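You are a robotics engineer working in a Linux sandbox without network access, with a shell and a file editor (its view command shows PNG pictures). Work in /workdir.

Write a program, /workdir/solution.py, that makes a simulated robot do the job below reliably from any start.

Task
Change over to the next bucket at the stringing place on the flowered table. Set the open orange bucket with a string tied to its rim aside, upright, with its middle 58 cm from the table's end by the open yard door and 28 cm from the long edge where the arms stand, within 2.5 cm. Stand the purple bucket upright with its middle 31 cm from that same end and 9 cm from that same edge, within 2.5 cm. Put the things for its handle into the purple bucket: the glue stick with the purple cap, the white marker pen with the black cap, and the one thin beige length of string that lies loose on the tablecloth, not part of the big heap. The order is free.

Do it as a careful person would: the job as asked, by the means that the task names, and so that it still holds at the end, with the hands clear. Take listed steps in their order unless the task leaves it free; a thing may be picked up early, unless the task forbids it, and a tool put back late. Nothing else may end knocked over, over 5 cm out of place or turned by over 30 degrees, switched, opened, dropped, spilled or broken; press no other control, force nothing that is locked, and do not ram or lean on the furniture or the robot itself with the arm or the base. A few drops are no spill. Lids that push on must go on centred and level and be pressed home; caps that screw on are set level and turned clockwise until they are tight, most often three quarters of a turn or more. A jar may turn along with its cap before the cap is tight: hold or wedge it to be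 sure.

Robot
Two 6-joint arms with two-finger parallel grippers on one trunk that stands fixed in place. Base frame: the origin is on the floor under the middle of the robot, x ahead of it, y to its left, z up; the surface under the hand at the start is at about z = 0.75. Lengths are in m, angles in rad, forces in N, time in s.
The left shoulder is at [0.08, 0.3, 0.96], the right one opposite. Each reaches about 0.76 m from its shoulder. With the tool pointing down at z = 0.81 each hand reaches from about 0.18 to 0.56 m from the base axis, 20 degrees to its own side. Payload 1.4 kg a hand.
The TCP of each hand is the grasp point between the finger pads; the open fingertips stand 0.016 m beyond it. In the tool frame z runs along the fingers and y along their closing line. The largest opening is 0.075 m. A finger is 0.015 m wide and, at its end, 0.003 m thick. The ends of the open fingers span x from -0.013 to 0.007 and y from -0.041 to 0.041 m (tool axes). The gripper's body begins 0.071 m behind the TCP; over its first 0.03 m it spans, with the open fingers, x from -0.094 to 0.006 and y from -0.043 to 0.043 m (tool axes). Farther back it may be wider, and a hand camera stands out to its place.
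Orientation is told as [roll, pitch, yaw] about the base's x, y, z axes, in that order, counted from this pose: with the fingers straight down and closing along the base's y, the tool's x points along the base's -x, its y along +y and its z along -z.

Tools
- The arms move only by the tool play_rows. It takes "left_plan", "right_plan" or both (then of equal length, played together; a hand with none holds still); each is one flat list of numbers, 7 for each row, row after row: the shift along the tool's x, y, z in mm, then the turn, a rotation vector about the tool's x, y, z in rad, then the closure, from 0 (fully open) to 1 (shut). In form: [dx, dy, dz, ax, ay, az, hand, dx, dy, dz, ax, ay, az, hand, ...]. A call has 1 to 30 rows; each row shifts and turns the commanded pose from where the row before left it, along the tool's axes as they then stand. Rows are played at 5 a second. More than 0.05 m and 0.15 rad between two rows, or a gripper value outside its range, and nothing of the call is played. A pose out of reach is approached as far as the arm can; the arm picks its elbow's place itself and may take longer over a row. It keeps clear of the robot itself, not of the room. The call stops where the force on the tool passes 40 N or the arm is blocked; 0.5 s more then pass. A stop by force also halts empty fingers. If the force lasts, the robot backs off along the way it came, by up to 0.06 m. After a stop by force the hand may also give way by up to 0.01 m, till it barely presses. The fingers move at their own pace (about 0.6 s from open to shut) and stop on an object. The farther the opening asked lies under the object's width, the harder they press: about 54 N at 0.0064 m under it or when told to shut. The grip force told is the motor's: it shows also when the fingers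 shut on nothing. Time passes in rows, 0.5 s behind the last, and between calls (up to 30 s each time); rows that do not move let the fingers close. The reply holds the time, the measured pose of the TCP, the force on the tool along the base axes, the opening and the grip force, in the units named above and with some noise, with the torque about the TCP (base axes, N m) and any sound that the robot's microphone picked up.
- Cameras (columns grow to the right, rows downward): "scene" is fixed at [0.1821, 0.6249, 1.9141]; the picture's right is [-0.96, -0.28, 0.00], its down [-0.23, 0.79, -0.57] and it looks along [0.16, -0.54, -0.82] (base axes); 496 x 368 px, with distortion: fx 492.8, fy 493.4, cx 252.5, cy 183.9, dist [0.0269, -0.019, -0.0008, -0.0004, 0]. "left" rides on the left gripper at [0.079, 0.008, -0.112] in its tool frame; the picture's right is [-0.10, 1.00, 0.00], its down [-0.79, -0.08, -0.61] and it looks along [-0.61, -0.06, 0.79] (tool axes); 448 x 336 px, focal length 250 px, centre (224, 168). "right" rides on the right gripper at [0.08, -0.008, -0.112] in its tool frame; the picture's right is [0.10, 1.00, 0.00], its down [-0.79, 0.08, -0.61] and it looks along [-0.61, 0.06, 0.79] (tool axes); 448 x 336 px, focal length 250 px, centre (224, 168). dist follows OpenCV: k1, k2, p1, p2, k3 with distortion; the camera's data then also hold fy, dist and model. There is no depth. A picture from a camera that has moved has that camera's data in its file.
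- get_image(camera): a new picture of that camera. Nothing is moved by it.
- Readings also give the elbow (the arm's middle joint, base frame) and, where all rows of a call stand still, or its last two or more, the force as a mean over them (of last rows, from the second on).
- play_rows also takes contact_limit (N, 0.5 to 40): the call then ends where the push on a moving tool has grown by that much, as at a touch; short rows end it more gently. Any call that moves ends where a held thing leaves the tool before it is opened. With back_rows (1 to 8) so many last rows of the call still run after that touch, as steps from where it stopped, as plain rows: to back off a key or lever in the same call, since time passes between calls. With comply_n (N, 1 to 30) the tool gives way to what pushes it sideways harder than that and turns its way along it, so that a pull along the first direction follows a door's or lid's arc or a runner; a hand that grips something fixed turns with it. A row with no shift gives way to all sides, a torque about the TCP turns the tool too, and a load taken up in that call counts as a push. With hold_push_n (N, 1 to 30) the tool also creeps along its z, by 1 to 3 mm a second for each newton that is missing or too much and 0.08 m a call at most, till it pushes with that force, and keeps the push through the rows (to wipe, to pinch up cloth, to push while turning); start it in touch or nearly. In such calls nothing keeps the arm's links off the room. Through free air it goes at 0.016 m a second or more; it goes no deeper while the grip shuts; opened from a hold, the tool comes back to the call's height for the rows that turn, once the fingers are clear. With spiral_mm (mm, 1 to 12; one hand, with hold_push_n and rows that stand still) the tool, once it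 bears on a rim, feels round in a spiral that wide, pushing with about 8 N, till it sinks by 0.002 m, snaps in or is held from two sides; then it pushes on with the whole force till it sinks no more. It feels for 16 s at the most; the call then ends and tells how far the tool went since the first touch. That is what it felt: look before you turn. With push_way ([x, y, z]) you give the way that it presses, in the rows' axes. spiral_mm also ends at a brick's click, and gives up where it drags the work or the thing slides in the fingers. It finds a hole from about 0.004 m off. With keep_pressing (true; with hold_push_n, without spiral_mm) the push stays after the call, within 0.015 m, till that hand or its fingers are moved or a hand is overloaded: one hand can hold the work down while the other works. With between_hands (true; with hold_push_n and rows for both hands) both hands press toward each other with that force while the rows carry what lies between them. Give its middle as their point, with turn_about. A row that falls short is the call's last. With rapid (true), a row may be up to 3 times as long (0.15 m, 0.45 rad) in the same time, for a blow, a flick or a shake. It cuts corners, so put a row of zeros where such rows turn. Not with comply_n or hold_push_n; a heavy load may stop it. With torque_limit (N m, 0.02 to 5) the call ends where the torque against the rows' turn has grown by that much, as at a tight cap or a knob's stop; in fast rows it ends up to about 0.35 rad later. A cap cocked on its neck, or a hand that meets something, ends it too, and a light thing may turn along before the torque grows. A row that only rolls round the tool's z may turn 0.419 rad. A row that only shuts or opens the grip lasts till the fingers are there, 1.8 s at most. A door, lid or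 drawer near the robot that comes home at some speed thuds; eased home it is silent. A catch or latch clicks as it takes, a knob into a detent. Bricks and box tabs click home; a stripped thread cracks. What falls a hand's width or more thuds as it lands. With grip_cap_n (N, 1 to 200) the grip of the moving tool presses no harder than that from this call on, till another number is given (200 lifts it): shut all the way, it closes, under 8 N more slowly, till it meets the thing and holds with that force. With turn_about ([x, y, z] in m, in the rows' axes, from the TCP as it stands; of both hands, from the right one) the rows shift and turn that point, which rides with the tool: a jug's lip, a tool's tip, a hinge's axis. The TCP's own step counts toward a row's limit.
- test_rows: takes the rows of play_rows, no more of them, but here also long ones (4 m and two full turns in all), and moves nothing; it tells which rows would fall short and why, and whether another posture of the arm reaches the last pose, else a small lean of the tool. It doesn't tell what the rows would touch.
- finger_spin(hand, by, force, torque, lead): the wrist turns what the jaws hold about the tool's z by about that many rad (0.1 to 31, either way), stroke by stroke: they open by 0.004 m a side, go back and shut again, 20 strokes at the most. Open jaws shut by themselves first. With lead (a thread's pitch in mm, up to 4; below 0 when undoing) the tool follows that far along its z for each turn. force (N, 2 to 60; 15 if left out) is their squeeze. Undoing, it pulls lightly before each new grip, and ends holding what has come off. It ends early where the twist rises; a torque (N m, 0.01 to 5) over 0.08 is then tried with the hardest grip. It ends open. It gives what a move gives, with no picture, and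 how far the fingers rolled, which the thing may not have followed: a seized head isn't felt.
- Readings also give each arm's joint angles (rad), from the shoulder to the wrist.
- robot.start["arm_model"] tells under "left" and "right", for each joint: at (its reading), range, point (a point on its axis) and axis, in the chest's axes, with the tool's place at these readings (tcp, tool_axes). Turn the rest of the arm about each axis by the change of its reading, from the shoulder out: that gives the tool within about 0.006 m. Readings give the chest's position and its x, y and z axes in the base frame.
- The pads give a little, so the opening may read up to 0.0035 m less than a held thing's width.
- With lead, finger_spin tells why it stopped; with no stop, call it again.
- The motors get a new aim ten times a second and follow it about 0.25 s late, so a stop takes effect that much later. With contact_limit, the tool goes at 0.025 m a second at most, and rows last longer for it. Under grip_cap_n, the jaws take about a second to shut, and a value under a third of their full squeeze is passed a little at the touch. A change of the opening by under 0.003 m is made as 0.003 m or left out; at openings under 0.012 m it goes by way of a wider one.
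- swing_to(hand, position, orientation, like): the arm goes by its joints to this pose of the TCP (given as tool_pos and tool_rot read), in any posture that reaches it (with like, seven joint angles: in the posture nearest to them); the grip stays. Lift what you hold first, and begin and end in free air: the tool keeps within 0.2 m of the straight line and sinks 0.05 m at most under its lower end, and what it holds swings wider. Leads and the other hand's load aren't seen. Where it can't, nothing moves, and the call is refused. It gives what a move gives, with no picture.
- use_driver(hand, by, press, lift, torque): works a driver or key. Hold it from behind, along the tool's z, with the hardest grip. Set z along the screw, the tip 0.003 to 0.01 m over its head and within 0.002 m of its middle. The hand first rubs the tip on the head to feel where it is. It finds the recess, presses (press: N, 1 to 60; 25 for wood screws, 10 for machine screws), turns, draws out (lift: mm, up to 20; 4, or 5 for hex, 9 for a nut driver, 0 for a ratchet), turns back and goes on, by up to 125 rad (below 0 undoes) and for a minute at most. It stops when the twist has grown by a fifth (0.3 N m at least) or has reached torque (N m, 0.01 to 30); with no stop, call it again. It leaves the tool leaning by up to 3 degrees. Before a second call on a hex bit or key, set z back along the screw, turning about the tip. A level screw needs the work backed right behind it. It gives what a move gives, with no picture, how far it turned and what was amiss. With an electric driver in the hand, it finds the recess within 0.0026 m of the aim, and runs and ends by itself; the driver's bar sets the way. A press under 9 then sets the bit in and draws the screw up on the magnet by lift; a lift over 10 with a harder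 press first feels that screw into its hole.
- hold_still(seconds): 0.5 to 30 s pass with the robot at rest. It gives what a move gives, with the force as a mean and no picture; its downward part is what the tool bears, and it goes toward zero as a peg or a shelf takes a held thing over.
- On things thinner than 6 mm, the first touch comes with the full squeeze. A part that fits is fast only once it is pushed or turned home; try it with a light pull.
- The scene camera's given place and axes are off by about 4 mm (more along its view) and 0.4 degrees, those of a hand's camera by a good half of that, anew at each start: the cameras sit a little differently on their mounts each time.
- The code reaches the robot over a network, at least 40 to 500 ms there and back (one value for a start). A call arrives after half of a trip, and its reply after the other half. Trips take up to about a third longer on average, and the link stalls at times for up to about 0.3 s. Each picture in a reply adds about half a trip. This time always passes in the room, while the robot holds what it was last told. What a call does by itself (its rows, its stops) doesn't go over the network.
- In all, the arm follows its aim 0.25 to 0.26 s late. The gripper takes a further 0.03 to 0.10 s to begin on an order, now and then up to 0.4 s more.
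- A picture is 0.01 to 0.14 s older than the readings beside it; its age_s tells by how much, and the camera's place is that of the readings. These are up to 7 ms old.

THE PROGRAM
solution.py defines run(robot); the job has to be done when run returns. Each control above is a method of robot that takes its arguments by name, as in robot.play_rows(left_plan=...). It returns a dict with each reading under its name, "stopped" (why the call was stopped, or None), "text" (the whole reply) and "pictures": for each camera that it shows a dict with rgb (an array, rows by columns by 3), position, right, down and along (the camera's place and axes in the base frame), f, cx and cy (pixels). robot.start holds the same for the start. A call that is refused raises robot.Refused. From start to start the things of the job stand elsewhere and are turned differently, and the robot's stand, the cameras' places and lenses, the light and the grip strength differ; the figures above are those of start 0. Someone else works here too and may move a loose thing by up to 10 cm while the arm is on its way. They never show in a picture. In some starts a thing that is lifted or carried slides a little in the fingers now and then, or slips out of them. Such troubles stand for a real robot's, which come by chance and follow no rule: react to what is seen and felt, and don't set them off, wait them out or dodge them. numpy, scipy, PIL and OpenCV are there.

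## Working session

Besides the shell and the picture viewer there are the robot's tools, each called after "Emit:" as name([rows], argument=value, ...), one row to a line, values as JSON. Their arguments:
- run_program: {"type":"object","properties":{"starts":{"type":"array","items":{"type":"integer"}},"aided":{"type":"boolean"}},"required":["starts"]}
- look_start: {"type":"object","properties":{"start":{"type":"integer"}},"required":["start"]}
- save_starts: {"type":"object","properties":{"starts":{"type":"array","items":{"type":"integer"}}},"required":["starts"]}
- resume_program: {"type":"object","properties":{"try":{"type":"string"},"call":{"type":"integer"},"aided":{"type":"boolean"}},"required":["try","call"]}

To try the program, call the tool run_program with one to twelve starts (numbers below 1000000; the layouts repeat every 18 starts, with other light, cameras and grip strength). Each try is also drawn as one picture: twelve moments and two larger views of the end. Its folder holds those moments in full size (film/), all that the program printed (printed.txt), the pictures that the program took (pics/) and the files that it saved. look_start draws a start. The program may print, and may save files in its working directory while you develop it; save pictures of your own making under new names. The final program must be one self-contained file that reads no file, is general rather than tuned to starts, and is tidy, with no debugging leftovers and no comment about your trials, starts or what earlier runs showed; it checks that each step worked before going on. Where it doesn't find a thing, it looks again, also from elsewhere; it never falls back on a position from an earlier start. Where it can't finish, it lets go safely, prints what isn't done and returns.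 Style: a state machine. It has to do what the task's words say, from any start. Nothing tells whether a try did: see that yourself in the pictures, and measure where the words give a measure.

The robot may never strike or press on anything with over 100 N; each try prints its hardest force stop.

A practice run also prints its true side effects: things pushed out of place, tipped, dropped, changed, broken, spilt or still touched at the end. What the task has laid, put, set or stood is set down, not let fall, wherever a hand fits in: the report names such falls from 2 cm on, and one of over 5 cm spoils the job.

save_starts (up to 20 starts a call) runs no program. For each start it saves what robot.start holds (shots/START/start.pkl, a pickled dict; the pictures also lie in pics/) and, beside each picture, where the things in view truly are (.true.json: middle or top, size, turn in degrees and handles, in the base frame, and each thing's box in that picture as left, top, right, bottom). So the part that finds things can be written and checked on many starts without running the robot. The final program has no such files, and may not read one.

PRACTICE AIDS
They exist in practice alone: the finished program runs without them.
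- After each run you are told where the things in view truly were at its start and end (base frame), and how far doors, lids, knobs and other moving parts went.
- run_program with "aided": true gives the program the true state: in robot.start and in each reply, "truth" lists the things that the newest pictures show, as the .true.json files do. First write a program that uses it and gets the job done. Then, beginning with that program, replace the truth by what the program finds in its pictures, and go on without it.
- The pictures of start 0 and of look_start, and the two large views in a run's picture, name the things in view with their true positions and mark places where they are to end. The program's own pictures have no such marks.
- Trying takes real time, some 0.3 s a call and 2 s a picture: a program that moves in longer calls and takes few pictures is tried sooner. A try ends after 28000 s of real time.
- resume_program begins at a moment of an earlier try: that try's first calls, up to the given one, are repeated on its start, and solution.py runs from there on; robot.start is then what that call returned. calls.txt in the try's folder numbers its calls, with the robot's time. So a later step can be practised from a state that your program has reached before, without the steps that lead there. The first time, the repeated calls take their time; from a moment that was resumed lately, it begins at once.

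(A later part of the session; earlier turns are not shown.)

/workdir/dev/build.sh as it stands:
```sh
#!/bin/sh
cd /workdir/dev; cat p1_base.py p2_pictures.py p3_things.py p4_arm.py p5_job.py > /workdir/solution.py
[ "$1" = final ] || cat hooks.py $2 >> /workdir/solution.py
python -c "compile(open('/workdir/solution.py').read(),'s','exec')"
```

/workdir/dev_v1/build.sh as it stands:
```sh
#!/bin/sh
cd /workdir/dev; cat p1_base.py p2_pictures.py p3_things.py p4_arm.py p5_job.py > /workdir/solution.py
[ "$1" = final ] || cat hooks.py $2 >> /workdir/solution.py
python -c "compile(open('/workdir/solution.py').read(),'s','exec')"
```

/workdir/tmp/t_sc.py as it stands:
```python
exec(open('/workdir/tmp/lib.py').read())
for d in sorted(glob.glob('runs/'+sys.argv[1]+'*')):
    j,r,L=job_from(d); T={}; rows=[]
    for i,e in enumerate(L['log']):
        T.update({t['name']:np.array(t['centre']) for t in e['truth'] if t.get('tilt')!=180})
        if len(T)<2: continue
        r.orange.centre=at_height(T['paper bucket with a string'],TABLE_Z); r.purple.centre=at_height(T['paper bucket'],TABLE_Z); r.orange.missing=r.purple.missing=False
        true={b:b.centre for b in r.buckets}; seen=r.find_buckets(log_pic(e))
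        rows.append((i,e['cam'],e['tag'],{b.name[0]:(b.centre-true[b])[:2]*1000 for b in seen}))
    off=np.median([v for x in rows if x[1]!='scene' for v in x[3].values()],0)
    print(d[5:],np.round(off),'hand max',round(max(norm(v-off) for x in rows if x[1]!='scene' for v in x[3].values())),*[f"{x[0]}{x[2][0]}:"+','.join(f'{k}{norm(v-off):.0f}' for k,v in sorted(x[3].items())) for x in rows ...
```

```bash
cd /workdir && sed -i "s/if t.get('tilt')!=180})/if t.get('tilt')!=180 and t['name'].startswith('paper')})/" tmp/t_sc.py && python tmp/t_sc.py 023
```

```text
023_start26 [-1.  3.] hand max 6 0S:o4,p3 5R:o4,p3 8R:o4,p3 12F:o4,p4 18F:o4,p4 21C:o4,p4 26C:o4,p5 28R:o4,p5 31I:o4,p5
023_start56 [8. 7.] hand max 6 0S:o1,p1 5R:o2,p1 8R:o2,p1 12F:o1,p3 18F:o2,p4 19F:o2,p4 22C:o1,p3 25F:o2,p4 29I:o1,p4
023_start59 [-3. -2.] hand max 12 0S:o2,p3 5R:o2,p3 8R:o1,p3 15F:o1,p4 28R:o1,p3 31R:o1,p3 36I:o1,p5
023_start73 [7. 2.] hand max 11 0S:o3,p1 5R:o3,p1 8R:o1,p0 12F:o2,p2 19F:o1,p2 22C:o1,p2 28R:o2,p3 31I:o2,p3
023_start74 [-6.  5.] hand max 7 0S:o2,p3 5R:o2,p3 8R:o2,p3 12F:o2,p3 18F:o2,p3 19F:o2,p3 24F:o2,p3 28I:o2,p3
023_start75 [-1. -6.] hand max 8 0S:o4,p4 5R:o4,p5 8R:o2,p4 13F:o2,p7 18F:o2,p6 26R:o3,p6 30F:o2,p6 35F:o2,p6 39R:o2,p6 42I:o3,p6
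023_start76 [-6. -4.] hand max 5 0S:o3,p4 7R:o3,p4 10R:o3,p4 14F:o3,p4 20F:o4,p4 25F:o4,p4 29I:o3,p5
023_start77 [ 6. -6.] hand max 13 0S:o2,p2 5R:o3,p2 8R:o2,p2 12F:o2,p4 18F:o2,p4 26R:o2,p4 29R:o2,p4 32I:o2,p4
023_start78 [-5. -7.] hand max 7 0S:o5,p3 5R:o5,p3 8R:o4,p3 13F:o5,p4 18F:o5,p4 28C:o5,p4 31F:o5,p4 35R:o5,p4 38I:o4,p4
023_start79 [-3.  2.] hand max 11 0S:o1,p1 5R:o1,p1 8R:o1,p2 12F:o2,p2 18F:o1,p2 26R:o1,p2 29I:o1,p2
```

```bash
cd /workdir && sh dev/build.sh final && awk 'length>100' solution.py; grep -n -i "truth\|dbg\|pickle\|open(\|debug\|trial\b\|todo\|print(" solution.py; grep -n "#" solution.py; wc -l solution.py; tail -c 120 solution.py; cp solution.py tmp/final_v1.py; md5sum solution.py
```

```text
844:                scores = [score(*trial) for trial in trials]
1642:                print(f'{state.name}: {setback}')
2051:            print(f'The arm stays where it is: {setback}')
2057:        print('Not done: ' + '; '.join(undone) + '.' if undone else 'The job is done.')
21:# The job. A place is (from the long edge by the arms, from the end by the yard door).
26:# Sizes of the things.
34:# The robot.
55:# A fit that can't be solved for a picture counts as a setback too.
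59:# ---------------------------------------------------------------------------------- geometry
179:# ------------------------------------------------------------------------------------ shapes
269:# -------------------------------------------------------------------------------- kinematics
314:# ---------------------------------------------------------------------------------- pictures
582:    # Outline of a finger: x, y beyond half the gap, z, and the way out of the finger in y and z.
627:# ------------------------------------------------------------------------------------ things
1152:# ------------------------------------------------------------------------------------- robot
1404:# ---------------------------------------------------------------------------------- planning
1582:# ----------------------------------------------------------------------------- state machine
1612:    # Side, x, y and yaw in degrees of the first looks along the table; the later ones are spares.
1646:    # Moving about and looking.
1714:    # What to do next.
1786:    # Moving a bucket.
1873:    # Fetching an item.
2003:    # After a setback, and at the end.
2062 solution.py
.join(undone) + '.' if undone else 'The job is done.')
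        return State.DONE


def run(robot):
    Job(robot).run()
9adc197bcd1d4600fac0c68637617506  solution.py
```

Emit:
run_program(starts=[400,401,402,403,404,405,406,407,408,409,410,411], aided=false)

```text
start 400: the program ran to its end; ended at 486 s after 228 calls; force stops 0; side effects: none; picture: runs/024_start400/film.png
truly, at the start (base frame, m): paper bucket with a string middle [0.415, 0.01, 0.826], turned -66.0 degrees; work table top [0.6, -0.19, 0.75], turned -90.0 degrees; paper bucket middle [0.59, 0.05, 0.825], turned -90.0 degrees; glue stick middle [0.379, -0.171, 0.798], turned -123.0 degrees; marker pen middle [0.37, -0.13, 0.759], turned 0.0 degrees; stray string middle [0.387, 0.321, 0.751]; bundle string middle [0.445, -0.285, 0.78]; bundle string middle [0.441, -0.282, 0.778]; bundle string middle [0.447, -0.283, 0.78]; bundle string middle [0.443, -0.277, 0.779]; bundle string middle [0.447, -0.285, 0.779]; bundle string middle [0.448, -0.276, 0.78]; bundle string middle [0.451, -0.277, 0.779]; bundle string middle [0.451, -0.273, 0.78]; bundle string middle [0.449, -0.276, 0.777]; string offcut middle [0.376, -0.313, 0.766]
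truly, at the end (base frame, m): paper bucket with a string middle [0.579, -0.145, 0.826], turned -90.0 degrees; paper bucket middle [0.386, 0.13, 0.825], turned -89.0 degrees; glue stick middle [0.359, 0.131, 0.807], turned -40.0 degrees; marker pen middle [0.391, 0.13, 0.78], turned 91.0 degrees; stray string middle [0.38, 0.113, 0.76]; string offcut middle [0.362, -0.403, 0.782]; long loose string middle [0.452, -0.414, 0.803]; string heap middle [0.454, -0.412, 0.773]; string offcut middle [0.376, -0.313, 0.766]; tumbler middle [0.39, -0.73, 0.796], turned -90.0 degrees; bundle string middle [0.445, -0.285, 0.78]; bundle string middle [0.441, -0.282, 0.778]; bundle string middle [0.447, -0.285, 0.779]; bundle string middle [0.447, -0.283, 0.78]; bundle string middle [0.443, -0.277, 0.779]; bundle string middle [0.448, -0.276, 0.78]
The job is done.

start 401: the program ran to its end; ended at 421 s after 232 calls; force stops 0; side effects: none; picture: runs/024_start401/film.png
truly, at the start (base frame, m): paper bucket with a string middle [0.365, -0.04, 0.826], turned -66.0 degrees; work table top [0.55, -0.24, 0.75], turned -90.0 degrees; paper bucket middle [0.54, 0.0, 0.825], turned -90.0 degrees; glue stick middle [0.33, -0.251, 0.798], turned -29.0 degrees; marker pen middle [0.32, -0.18, 0.759], turned 0.0 degrees; stray string middle [0.337, 0.271, 0.751]; bundle string middle [0.405, -0.324, 0.781]; bundle string middle [0.401, -0.323, 0.78]; bundle string middle [0.409, -0.316, 0.779]; bundle string middle [0.398, -0.326, 0.78]; bundle string middle [0.411, -0.318, 0.779]; bundle string middle [0.409, -0.321, 0.779]; bundle string middle [0.404, -0.322, 0.779]; bundle string middle [0.401, -0.327, 0.779]; bundle string middle [0.393, -0.327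, 0.779]; bundle string middle [0.41, -0.317, 0.777]
truly, at the end (base frame, m): paper bucket with a string middle [0.526, -0.188, 0.826], turned -94.0 degrees; paper bucket middle [0.34, 0.085, 0.825], turned -73.0 degrees; glue stick middle [0.341, 0.048, 0.807], turned 130.0 degrees; marker pen middle [0.342, 0.086, 0.781], turned -8.0 degrees; stray string middle [0.307, 0.095, 0.759]; string offcut middle [0.312, -0.453, 0.782]; long loose string middle [0.402, -0.464, 0.803]; string offcut middle [0.326, -0.363, 0.766]; string heap middle [0.404, -0.462, 0.773]; bundle string middle [0.395, -0.335, 0.78]; bundle string middle [0.391, -0.332, 0.778]; bundle string middle [0.397, -0.335, 0.779]; bundle string middle [0.397, -0.333, 0.78]; bundle string middle [0.393, -0.327, 0.779]; bundle string middle [0.398, -0.326, 0.78]; bundle string middle [0.401, -0.327, 0.779]
The job is done.

start 402: the program ran to its end; ended at 445 s after 240 calls; force stops 0; side effects: none; picture: runs/024_start402/film.png
truly, at the start (base frame, m): paper bucket with a string middle [0.387, -0.05, 0.826], turned 102.0 degrees; work table top [0.6, -0.24, 0.75], turned -90.0 degrees; paper bucket middle [0.59, 0.0, 0.825], turned -90.0 degrees; glue stick middle [0.362, -0.227, 0.798], turned 110.0 degrees; marker pen middle [0.37, -0.18, 0.759], turned 0.0 degrees; stray string middle [0.387, 0.271, 0.751]; bundle string middle [0.443, -0.327, 0.779]; bundle string middle [0.448, -0.326, 0.78]; bundle string middle [0.451, -0.323, 0.78]; bundle string middle [0.441, -0.332, 0.778]; bundle string middle [0.445, -0.335, 0.78]; bundle string middle [0.447, -0.333, 0.78]; bundle string middle [0.451, -0.327, 0.779]; bundle string middle [0.455, -0.324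, 0.781]; bundle string middle [0.449, -0.326, 0.777]; bundle string middle [0.447, -0.335, 0.779]
truly, at the end (base frame, m): paper bucket with a string middle [0.569, -0.191, 0.826], turned 88.0 degrees; paper bucket middle [0.391, 0.075, 0.825], turned -99.0 degrees; glue stick middle [0.352, 0.071, 0.807], turned -171.0 degrees; marker pen middle [0.395, 0.077, 0.781], turned 127.0 degrees; stray string middle [0.406, 0.072, 0.76]; string offcut middle [0.362, -0.453, 0.782]; long loose string middle [0.452, -0.464, 0.803]; string offcut middle [0.376, -0.363, 0.766]; string heap middle [0.454, -0.462, 0.773]; bundle string middle [0.445, -0.335, 0.78]; bundle string middle [0.441, -0.332, 0.778]; bundle string middle [0.447, -0.335, 0.779]; bundle string middle [0.447, -0.333, 0.78]; bundle string middle [0.443, -0.327, 0.779]; bundle string middle [0.448, -0.326, 0.78]; bundle string middle [0.451, -0.327, 0.779]
The job is done.

start 403: the program ran to its end; ended at 374 s after 219 calls; force stops 0; side effects: none; picture: runs/024_start403/film.png
truly, at the start (base frame, m): paper bucket with a string middle [0.365, -0.09, 0.826], turned -66.0 degrees; work table top [0.55, -0.29, 0.75], turned -90.0 degrees; paper bucket middle [0.54, -0.05, 0.825], turned -90.0 degrees; glue stick middle [0.307, -0.308, 0.798], turned -134.0 degrees; marker pen middle [0.32, -0.23, 0.759], turned 0.0 degrees; stray string middle [0.337, 0.221, 0.751]; bundle string middle [0.409, -0.366, 0.779]; bundle string middle [0.411, -0.368, 0.779]; bundle string middle [0.414, -0.366, 0.777]; bundle string middle [0.401, -0.373, 0.78]; bundle string middle [0.41, -0.367, 0.777]; bundle string middle [0.409, -0.371, 0.779]; bundle string middle [0.405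, -0.374, 0.781]; bundle string middle [0.404, -0.372, 0.779]; bundle string middle [0.398, -0.376, 0.78]; bundle string middle [0.405, -0.371, 0.777]
truly, at the end (base frame, m): paper bucket with a string middle [0.529, -0.236, 0.826], turned -92.0 degrees; paper bucket middle [0.342, 0.032, 0.825], turned -67.0 degrees; glue stick middle [0.334, -0.009, 0.807], turned 21.0 degrees; marker pen middle [0.342, 0.03, 0.78], turned -11.0 degrees; stray string middle [0.307, 0.037, 0.76]; string offcut middle [0.312, -0.503, 0.782]; long loose string middle [0.402, -0.514, 0.803]; string offcut middle [0.326, -0.413, 0.766]; string heap middle [0.404, -0.512, 0.773]; bundle string middle [0.395, -0.385, 0.78]; bundle string middle [0.391, -0.382, 0.778]; bundle string middle [0.397, -0.385, 0.779]; bundle string middle [0.397, -0.383, 0.78]; bundle string middle [0.393, -0.377, 0.779]; bundle string middle [0.398, -0.376, 0.78]; bundle string middle [0.401, -0.377, 0.779]
The job is done.

start 404: the program ran to its end; ended at 409 s after 218 calls; force stops 0; side effects: none; picture: runs/024_start404/film.png
truly, at the start (base frame, m): paper bucket with a string middle [0.346, -0.103, 0.826], turned 177.0 degrees; work table top [0.55, -0.29, 0.75], turned -90.0 degrees; paper bucket middle [0.54, -0.05, 0.825], turned -90.0 degrees; glue stick middle [0.273, -0.318, 0.798], turned 103.0 degrees; marker pen middle [0.32, -0.23, 0.759], turned 0.0 degrees; stray string middle [0.337, 0.221, 0.751]; bundle string middle [0.409, -0.366, 0.779]; bundle string middle [0.411, -0.368, 0.779]; bundle string middle [0.414, -0.366, 0.777]; bundle string middle [0.401, -0.373, 0.78]; bundle string middle [0.41, -0.367, 0.777]; bundle string middle [0.409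, -0.371, 0.779]; bundle string middle [0.405, -0.374, 0.781]; string offcut middle [0.411, -0.307, 0.757]; bundle string middle [0.404, -0.372, 0.779]; bundle string middle [0.398, -0.376, 0.78]
truly, at the end (base frame, m): paper bucket with a string middle [0.525, -0.239, 0.826], turned 151.0 degrees; paper bucket middle [0.34, 0.027, 0.825], turned -70.0 degrees; glue stick middle [0.342, -0.014, 0.807], turned 107.0 degrees; marker pen middle [0.34, 0.025, 0.78], turned -10.0 degrees; stray string middle [0.308, 0.039, 0.76]; string offcut middle [0.312, -0.503, 0.782]; long loose string middle [0.402, -0.514, 0.803]; string offcut middle [0.326, -0.413, 0.766]; string heap middle [0.404, -0.512, 0.773]; bundle string middle [0.395, -0.385, 0.78]; bundle string middle [0.391, -0.382, 0.778]; bundle string middle [0.397, -0.385, 0.779]; bundle string middle [0.397, -0.383, 0.78]; bundle string middle [0.393, -0.377, 0.779]; bundle string middle [0.398, -0.376, 0.78]; bundle string middle [0.401, -0.377, 0.779]
The job is done.

start 405: the program ran to its end; ended at 372 s after 214 calls; force stops 0; side effects: none; picture: runs/024_start405/film.png
truly, at the start (base frame, m): paper bucket with a string middle [0.365, -0.04, 0.826], turned -66.0 degrees; work table top [0.55, -0.24, 0.75], turned -90.0 degrees; paper bucket middle [0.54, 0.0, 0.825], turned -90.0 degrees; glue stick middle [0.271, -0.281, 0.798], turned 48.0 degrees; marker pen middle [0.32, -0.18, 0.759], turned 0.0 degrees; stray string middle [0.337, 0.271, 0.751]; bundle string middle [0.405, -0.324, 0.781]; bundle string middle [0.401, -0.323, 0.78]; bundle string middle [0.398, -0.326, 0.78]; bundle string middle [0.409, -0.316, 0.779]; bundle string middle [0.411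, -0.318, 0.779]; bundle string middle [0.409, -0.321, 0.779]; bundle string middle [0.404, -0.322, 0.779]; bundle string middle [0.401, -0.327, 0.779]; bundle string middle [0.393, -0.327, 0.779]; bundle string middle [0.397, -0.333, 0.78]
truly, at the end (base frame, m): paper bucket with a string middle [0.342, 0.078, 0.826], turned -53.0 degrees; work table top [0.55, -0.24, 0.75], turned -90.0 degrees; paper bucket middle [0.526, -0.192, 0.825], turned -107.0 degrees; glue stick middle [0.341, 0.048, 0.807], turned -152.0 degrees; marker pen middle [0.343, 0.076, 0.779], turned 10.0 degrees; stray string middle [0.332, 0.036, 0.766]; string offcut middle [0.312, -0.453, 0.782]; long loose string middle [0.402, -0.464, 0.803]; string heap middle [0.404, -0.462, 0.773]; string offcut middle [0.326, -0.363, 0.766]; bundle string middle [0.395, -0.335, 0.78]; bundle string middle [0.391, -0.332, 0.778]; bundle string middle [0.397, -0.335, 0.779]; bundle string middle [0.397, -0.333, 0.78]; bundle string middle [0.393, -0.327, 0.779]; bundle string middle [0.398, -0.326, 0.78]
The job is done.

start 406: the program ran to its end; ended at 391 s after 214 calls; force stops 0; side effects: none; picture: runs/024_start406/film.png
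truly, at the start (base frame, m): paper bucket with a string middle [0.315, 0.01, 0.826], turned -66.0 degrees; work table top [0.5, -0.19, 0.75], turned -90.0 degrees; paper bucket middle [0.49, 0.05, 0.825], turned -90.0 degrees; glue stick middle [0.218, -0.2, 0.798], turned 66.0 degrees; marker pen middle [0.281, -0.129, 0.759], turned 180.0 degrees; stray string middle [0.287, 0.321, 0.751]; string offcut middle [0.401, -0.31, 0.791]; bundle string middle [0.355, -0.274, 0.781]; bundle string middle [0.359, -0.271, 0.779]; bundle string middle [0.361, -0.268, 0.779]; bundle string middle [0.351, -0.277, 0.779]; bundle string middle [0.359, -0.266, 0.779]; bundle string middle [0.351, -0.273, 0.78]; bundle string middle [0.364, -0.266, 0.777]; bundle string middle [0.347, -0.283, 0.78]; bundle string middle [0.353, -0.277, 0.778]
truly, at the end (base frame, m): paper bucket with a string middle [0.48, -0.139, 0.826], turned -111.0 degrees; paper bucket middle [0.289, 0.126, 0.825], turned -67.0 degrees; glue stick middle [0.288, 0.089, 0.807], turned -173.0 degrees; marker pen middle [0.29, 0.127, 0.78], turned -179.0 degrees; stray string middle [0.302, 0.143, 0.76]; string offcut middle [0.262, -0.403, 0.782]; long loose string middle [0.352, -0.414, 0.803]; string heap middle [0.354, -0.412, 0.773]; string offcut middle [0.276, -0.313, 0.766]; tumbler middle [0.29, -0.73, 0.796], turned -90.0 degrees; bundle string middle [0.345, -0.285, 0.78]; string offcut middle [0.401, -0.31, 0.791]; bundle string middle [0.347, -0.285, 0.779]; bundle string middle [0.341, -0.282, 0.778]; bundle string middle [0.347, -0.283, 0.78]; bundle string middle [0.343, -0.277, 0.779]
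The job is done.

start 407: the program ran to its end; ended at 382 s after 224 calls; force stops 0; side effects: none; picture: runs/024_start407/film.png
truly, at the start (base frame, m): paper bucket with a string middle [0.415, -0.04, 0.826], turned -66.0 degrees; work table top [0.6, -0.24, 0.75], turned -90.0 degrees; paper bucket middle [0.59, 0.0, 0.825], turned -90.0 degrees; glue stick middle [0.367, -0.235, 0.798], turned -98.0 degrees; marker pen middle [0.37, -0.18, 0.759], turned 0.0 degrees; stray string middle [0.387, 0.271, 0.751]; bundle string middle [0.443, -0.327, 0.779]; bundle string middle [0.448, -0.326, 0.78]; bundle string middle [0.451, -0.323, 0.78]; bundle string middle [0.441, -0.332, 0.778]; bundle string middle [0.445, -0.335, 0.78]; bundle string middle [0.447, -0.333, 0.78]; bundle string middle [0.451, -0.327, 0.779]; bundle string middle [0.455, -0.324, 0.781]; bundle string middle [0.449, -0.326, 0.777]; bundle string middle [0.447, -0.335, 0.779]
truly, at the end (base frame, m): paper bucket with a string middle [0.582, -0.186, 0.826], turned -91.0 degrees; paper bucket middle [0.39, 0.079, 0.825], turned -73.0 degrees; glue stick middle [0.354, 0.094, 0.807], turned -50.0 degrees; marker pen middle [0.391, 0.076, 0.78], turned 49.0 degrees; stray string middle [0.372, 0.075, 0.76]; string offcut middle [0.362, -0.453, 0.782]; long loose string middle [0.452, -0.464, 0.803]; string offcut middle [0.376, -0.363, 0.766]; string heap middle [0.454, -0.462, 0.773]; bundle string middle [0.445, -0.335, 0.78]; bundle string middle [0.441, -0.332, 0.778]; bundle string middle [0.447, -0.335, 0.779]; bundle string middle [0.447, -0.333, 0.78]; bundle string middle [0.443, -0.327, 0.779]; bundle string middle [0.448, -0.326, 0.78];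 bundle string middle [0.451, -0.327, 0.779]
The job is done.

start 408: the program ran to its end; ended at 477 s after 230 calls; force stops 0; side effects: none; picture: runs/024_start408/film.png
truly, at the start (base frame, m): paper bucket with a string middle [0.365, -0.09, 0.826], turned -66.0 degrees; work table top [0.55, -0.29, 0.75], turned -90.0 degrees; paper bucket middle [0.54, -0.05, 0.825], turned -90.0 degrees; glue stick middle [0.292, -0.302, 0.798], turned 155.0 degrees; marker pen middle [0.32, -0.23, 0.759], turned 0.0 degrees; stray string middle [0.337, 0.221, 0.751]; bundle string middle [0.409, -0.366, 0.779]; bundle string middle [0.411, -0.368, 0.779]; bundle string middle [0.414, -0.366, 0.777]; bundle string middle [0.41, -0.367, 0.777]; bundle string middle [0.401, -0.373, 0.78]; bundle string middle [0.409, -0.371, 0.779]; bundle string middle [0.405, -0.374, 0.781]; string offcut middle [0.411, -0.307, 0.757]; bundle string middle [0.404, -0.372, 0.779]; bundle string middle [0.405, -0.371, 0.777]
truly, at the end (base frame, m): paper bucket with a string middle [0.528, -0.239, 0.826], turned -93.0 degrees; work table top [0.55, -0.29, 0.75], turned -90.0 degrees; paper bucket middle [0.343, 0.028, 0.825], turned -66.0 degrees; glue stick middle [0.313, -0.001, 0.807], turned -97.0 degrees; marker pen middle [0.343, 0.026, 0.78], turned -13.0 degrees; stray string middle [0.32, 0.021, 0.76]; string offcut middle [0.312, -0.503, 0.782]; long loose string middle [0.402, -0.514, 0.803]; string offcut middle [0.326, -0.413, 0.766]; string heap middle [0.404, -0.512, 0.773]; bundle string middle [0.395, -0.385, 0.78]; bundle string middle [0.391, -0.382, 0.778]; bundle string middle [0.397, -0.383, 0.78]; bundle string middle [0.397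, -0.385, 0.779]; bundle string middle [0.393, -0.377, 0.779]; bundle string middle [0.398, -0.376, 0.78]
The job is done.

start 409: the program ran to its end; ended at 381 s after 222 calls; force stops 0; side effects: none; picture: runs/024_start409/film.png
truly, at the start (base frame, m): paper bucket with a string middle [0.365, 0.01, 0.826], turned -66.0 degrees; work table top [0.55, -0.19, 0.75], turned -90.0 degrees; paper bucket middle [0.54, 0.05, 0.825], turned -90.0 degrees; glue stick middle [0.262, -0.205, 0.798], turned 159.0 degrees; marker pen middle [0.32, -0.13, 0.759], turned 0.0 degrees; stray string middle [0.337, 0.321, 0.751]; bundle string middle [0.395, -0.285, 0.78]; bundle string middle [0.397, -0.283, 0.78]; bundle string middle [0.397, -0.285, 0.779]; bundle string middle [0.398, -0.276, 0.78]; bundle string middle [0.405, -0.274, 0.781]; bundle string middle [0.401, -0.277, 0.779]; bundle string middle [0.393, -0.277, 0.779]; bundle string middle [0.401, -0.273, 0.78]; bundle string middle [0.391, -0.282, 0.778]; string offcut middle [0.451, -0.31, 0.791]
truly, at the end (base frame, m): paper bucket with a string middle [0.529, -0.137, 0.826], turned -91.0 degrees; paper bucket middle [0.34, 0.138, 0.825], turned -92.0 degrees; glue stick middle [0.312, 0.12, 0.808], turned -113.0 degrees; marker pen middle [0.338, 0.139, 0.78], turned 89.0 degrees; stray string middle [0.321, 0.136, 0.76]; string offcut middle [0.312, -0.403, 0.782]; long loose string middle [0.402, -0.414, 0.803]; string heap middle [0.404, -0.412, 0.773]; tumbler middle [0.34, -0.73, 0.796], turned -90.0 degrees; string offcut middle [0.326, -0.313, 0.766]; bundle string middle [0.395, -0.285, 0.78]; bundle string middle [0.397, -0.285, 0.779]; bundle string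 middle [0.391, -0.282, 0.778]; bundle string middle [0.397, -0.283, 0.78]; bundle string middle [0.393, -0.277, 0.779]; string offcut middle [0.451, -0.31, 0.791]
The job is done.

start 410: the program ran to its end; ended at 431 s after 249 calls; force stops 0; side effects: none; picture: runs/024_start410/film.png
truly, at the start (base frame, m): paper bucket with a string middle [0.365, 0.01, 0.826], turned -66.0 degrees; work table top [0.55, -0.19, 0.75], turned -90.0 degrees; paper bucket middle [0.54, 0.05, 0.825], turned -90.0 degrees; glue stick middle [0.299, -0.176, 0.798], turned -173.0 degrees; marker pen middle [0.32, -0.13, 0.759], turned 0.0 degrees; stray string middle [0.337, 0.321, 0.751]; bundle string middle [0.395, -0.285, 0.78]; bundle string middle [0.397, -0.283, 0.78]; bundle string middle [0.397, -0.285, 0.779]; bundle string middle [0.398, -0.276, 0.78]; bundle string middle [0.405, -0.274, 0.781]; string offcut middle [0.451, -0.31, 0.791]; bundle string middle [0.401, -0.277, 0.779]; bundle string middle [0.393, -0.277, 0.779]; bundle string middle [0.401, -0.273, 0.78]; bundle string middle [0.391, -0.282, 0.778]
truly, at the end (base frame, m): paper bucket with a string middle [0.529, -0.138, 0.826], turned -93.0 degrees; work table top [0.55, -0.19, 0.75], turned -90.0 degrees; paper bucket middle [0.336, 0.132, 0.825], turned -62.0 degrees; glue stick middle [0.336, 0.102, 0.807], turned -24.0 degrees; marker pen middle [0.335, 0.134, 0.78], turned 29.0 degrees; stray string middle [0.324, 0.16, 0.759]; string offcut middle [0.312, -0.403, 0.782]; long loose string middle [0.402, -0.414, 0.803]; string heap middle [0.404, -0.412, 0.773]; string offcut middle [0.326, -0.313, 0.766]; tumbler middle [0.34, -0.73, 0.796], turned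 -90.0 degrees; bundle string middle [0.395, -0.285, 0.78]; bundle string middle [0.391, -0.282, 0.778]; bundle string middle [0.397, -0.285, 0.779]; bundle string middle [0.397, -0.283, 0.78]; bundle string middle [0.393, -0.277, 0.779]
The job is done.

start 411: the program ran to its end; ended at 459 s after 223 calls; force stops 0; side effects: none; picture: runs/024_start411/film.png
truly, at the start (base frame, m): paper bucket with a string middle [0.365, -0.04, 0.826], turned -66.0 degrees; work table top [0.55, -0.24, 0.75], turned -90.0 degrees; paper bucket middle [0.54, 0.0, 0.825], turned -90.0 degrees; glue stick middle [0.282, -0.258, 0.798], turned 45.0 degrees; marker pen middle [0.32, -0.18, 0.759], turned 0.0 degrees; stray string middle [0.337, 0.271, 0.751]; bundle string middle [0.405, -0.324, 0.781]; bundle string middle [0.401, -0.323, 0.78]; bundle string middle [0.398, -0.326, 0.78]; bundle string middle [0.409, -0.316, 0.779]; bundle string middle [0.411, -0.318, 0.779]; bundle string middle [0.409, -0.321, 0.779]; bundle string middle [0.401, -0.327, 0.779]; bundle string middle [0.393, -0.327, 0.779]; bundle string middle [0.404, -0.322, 0.779]; bundle string middle [0.397, -0.333, 0.78]
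truly, at the end (base frame, m): paper bucket with a string middle [0.526, -0.19, 0.826], turned -93.0 degrees; work table top [0.55, -0.24, 0.75], turned -90.0 degrees; paper bucket middle [0.34, 0.083, 0.825], turned -68.0 degrees; glue stick middle [0.337, 0.042, 0.807], turned -155.0 degrees; marker pen middle [0.341, 0.085, 0.781], turned -4.0 degrees; stray string middle [0.304, 0.086, 0.76]; string offcut middle [0.312, -0.453, 0.782]; long loose string middle [0.402, -0.464, 0.803]; string heap middle [0.404, -0.462, 0.773]; string offcut middle [0.326, -0.363, 0.766]; bundle string middle [0.395, -0.335, 0.78]; bundle string middle [0.391, -0.332, 0.778]; bundle string middle [0.397, -0.335, 0.779]; bundle string middle [0.397, -0.333, 0.78]; bundle string middle [0.393, -0.327, 0.779]; bundle string middle [0.398, -0.326, 0.78]
The job is done.
```

```bash
cd /workdir; ls runs | tail -20; ls runs/024_start405 runs/024_start405/pics | head -60; cat runs/024_start405/printed.txt
```

```text
023_start59
023_start73
023_start74
023_start75
023_start76
023_start77
023_start78
023_start79
024_start400
024_start401
024_start402
024_start403
024_start404
024_start405
024_start406
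024_start407
024_start408
024_start409
024_start410
024_start411
runs/024_start405:
calls.txt
film
film.png
pics
printed.txt
solution.py

runs/024_start405/pics:
000_left.json
000_left.png
000_right.json
000_right.png
000_scene.json
000_scene.png
006_scene.json
006_scene.png
010_right.json
010_right.png
014_right.json
014_right.png
018_left.json
018_left.png
021_left.json
021_left.png
027_scene.json
027_scene.png
028_right.json
028_right.png
058_right.json
058_right.png
061_scene.json
061_scene.png
062_right.json
062_right.png
088_right.json
088_right.png
092_left.json
092_left.png
093_scene.json
093_scene.png
096_left.json
096_left.png
111_left.json
111_left.png
114_left.json
114_left.png
131_left.json
131_left.png
136_right.json
136_right.png
137_scene.json
137_scene.png
140_right.json
140_right.png
154_right.json
154_right.png
171_right.json
171_right.png
173_right.json
The job is done.
```

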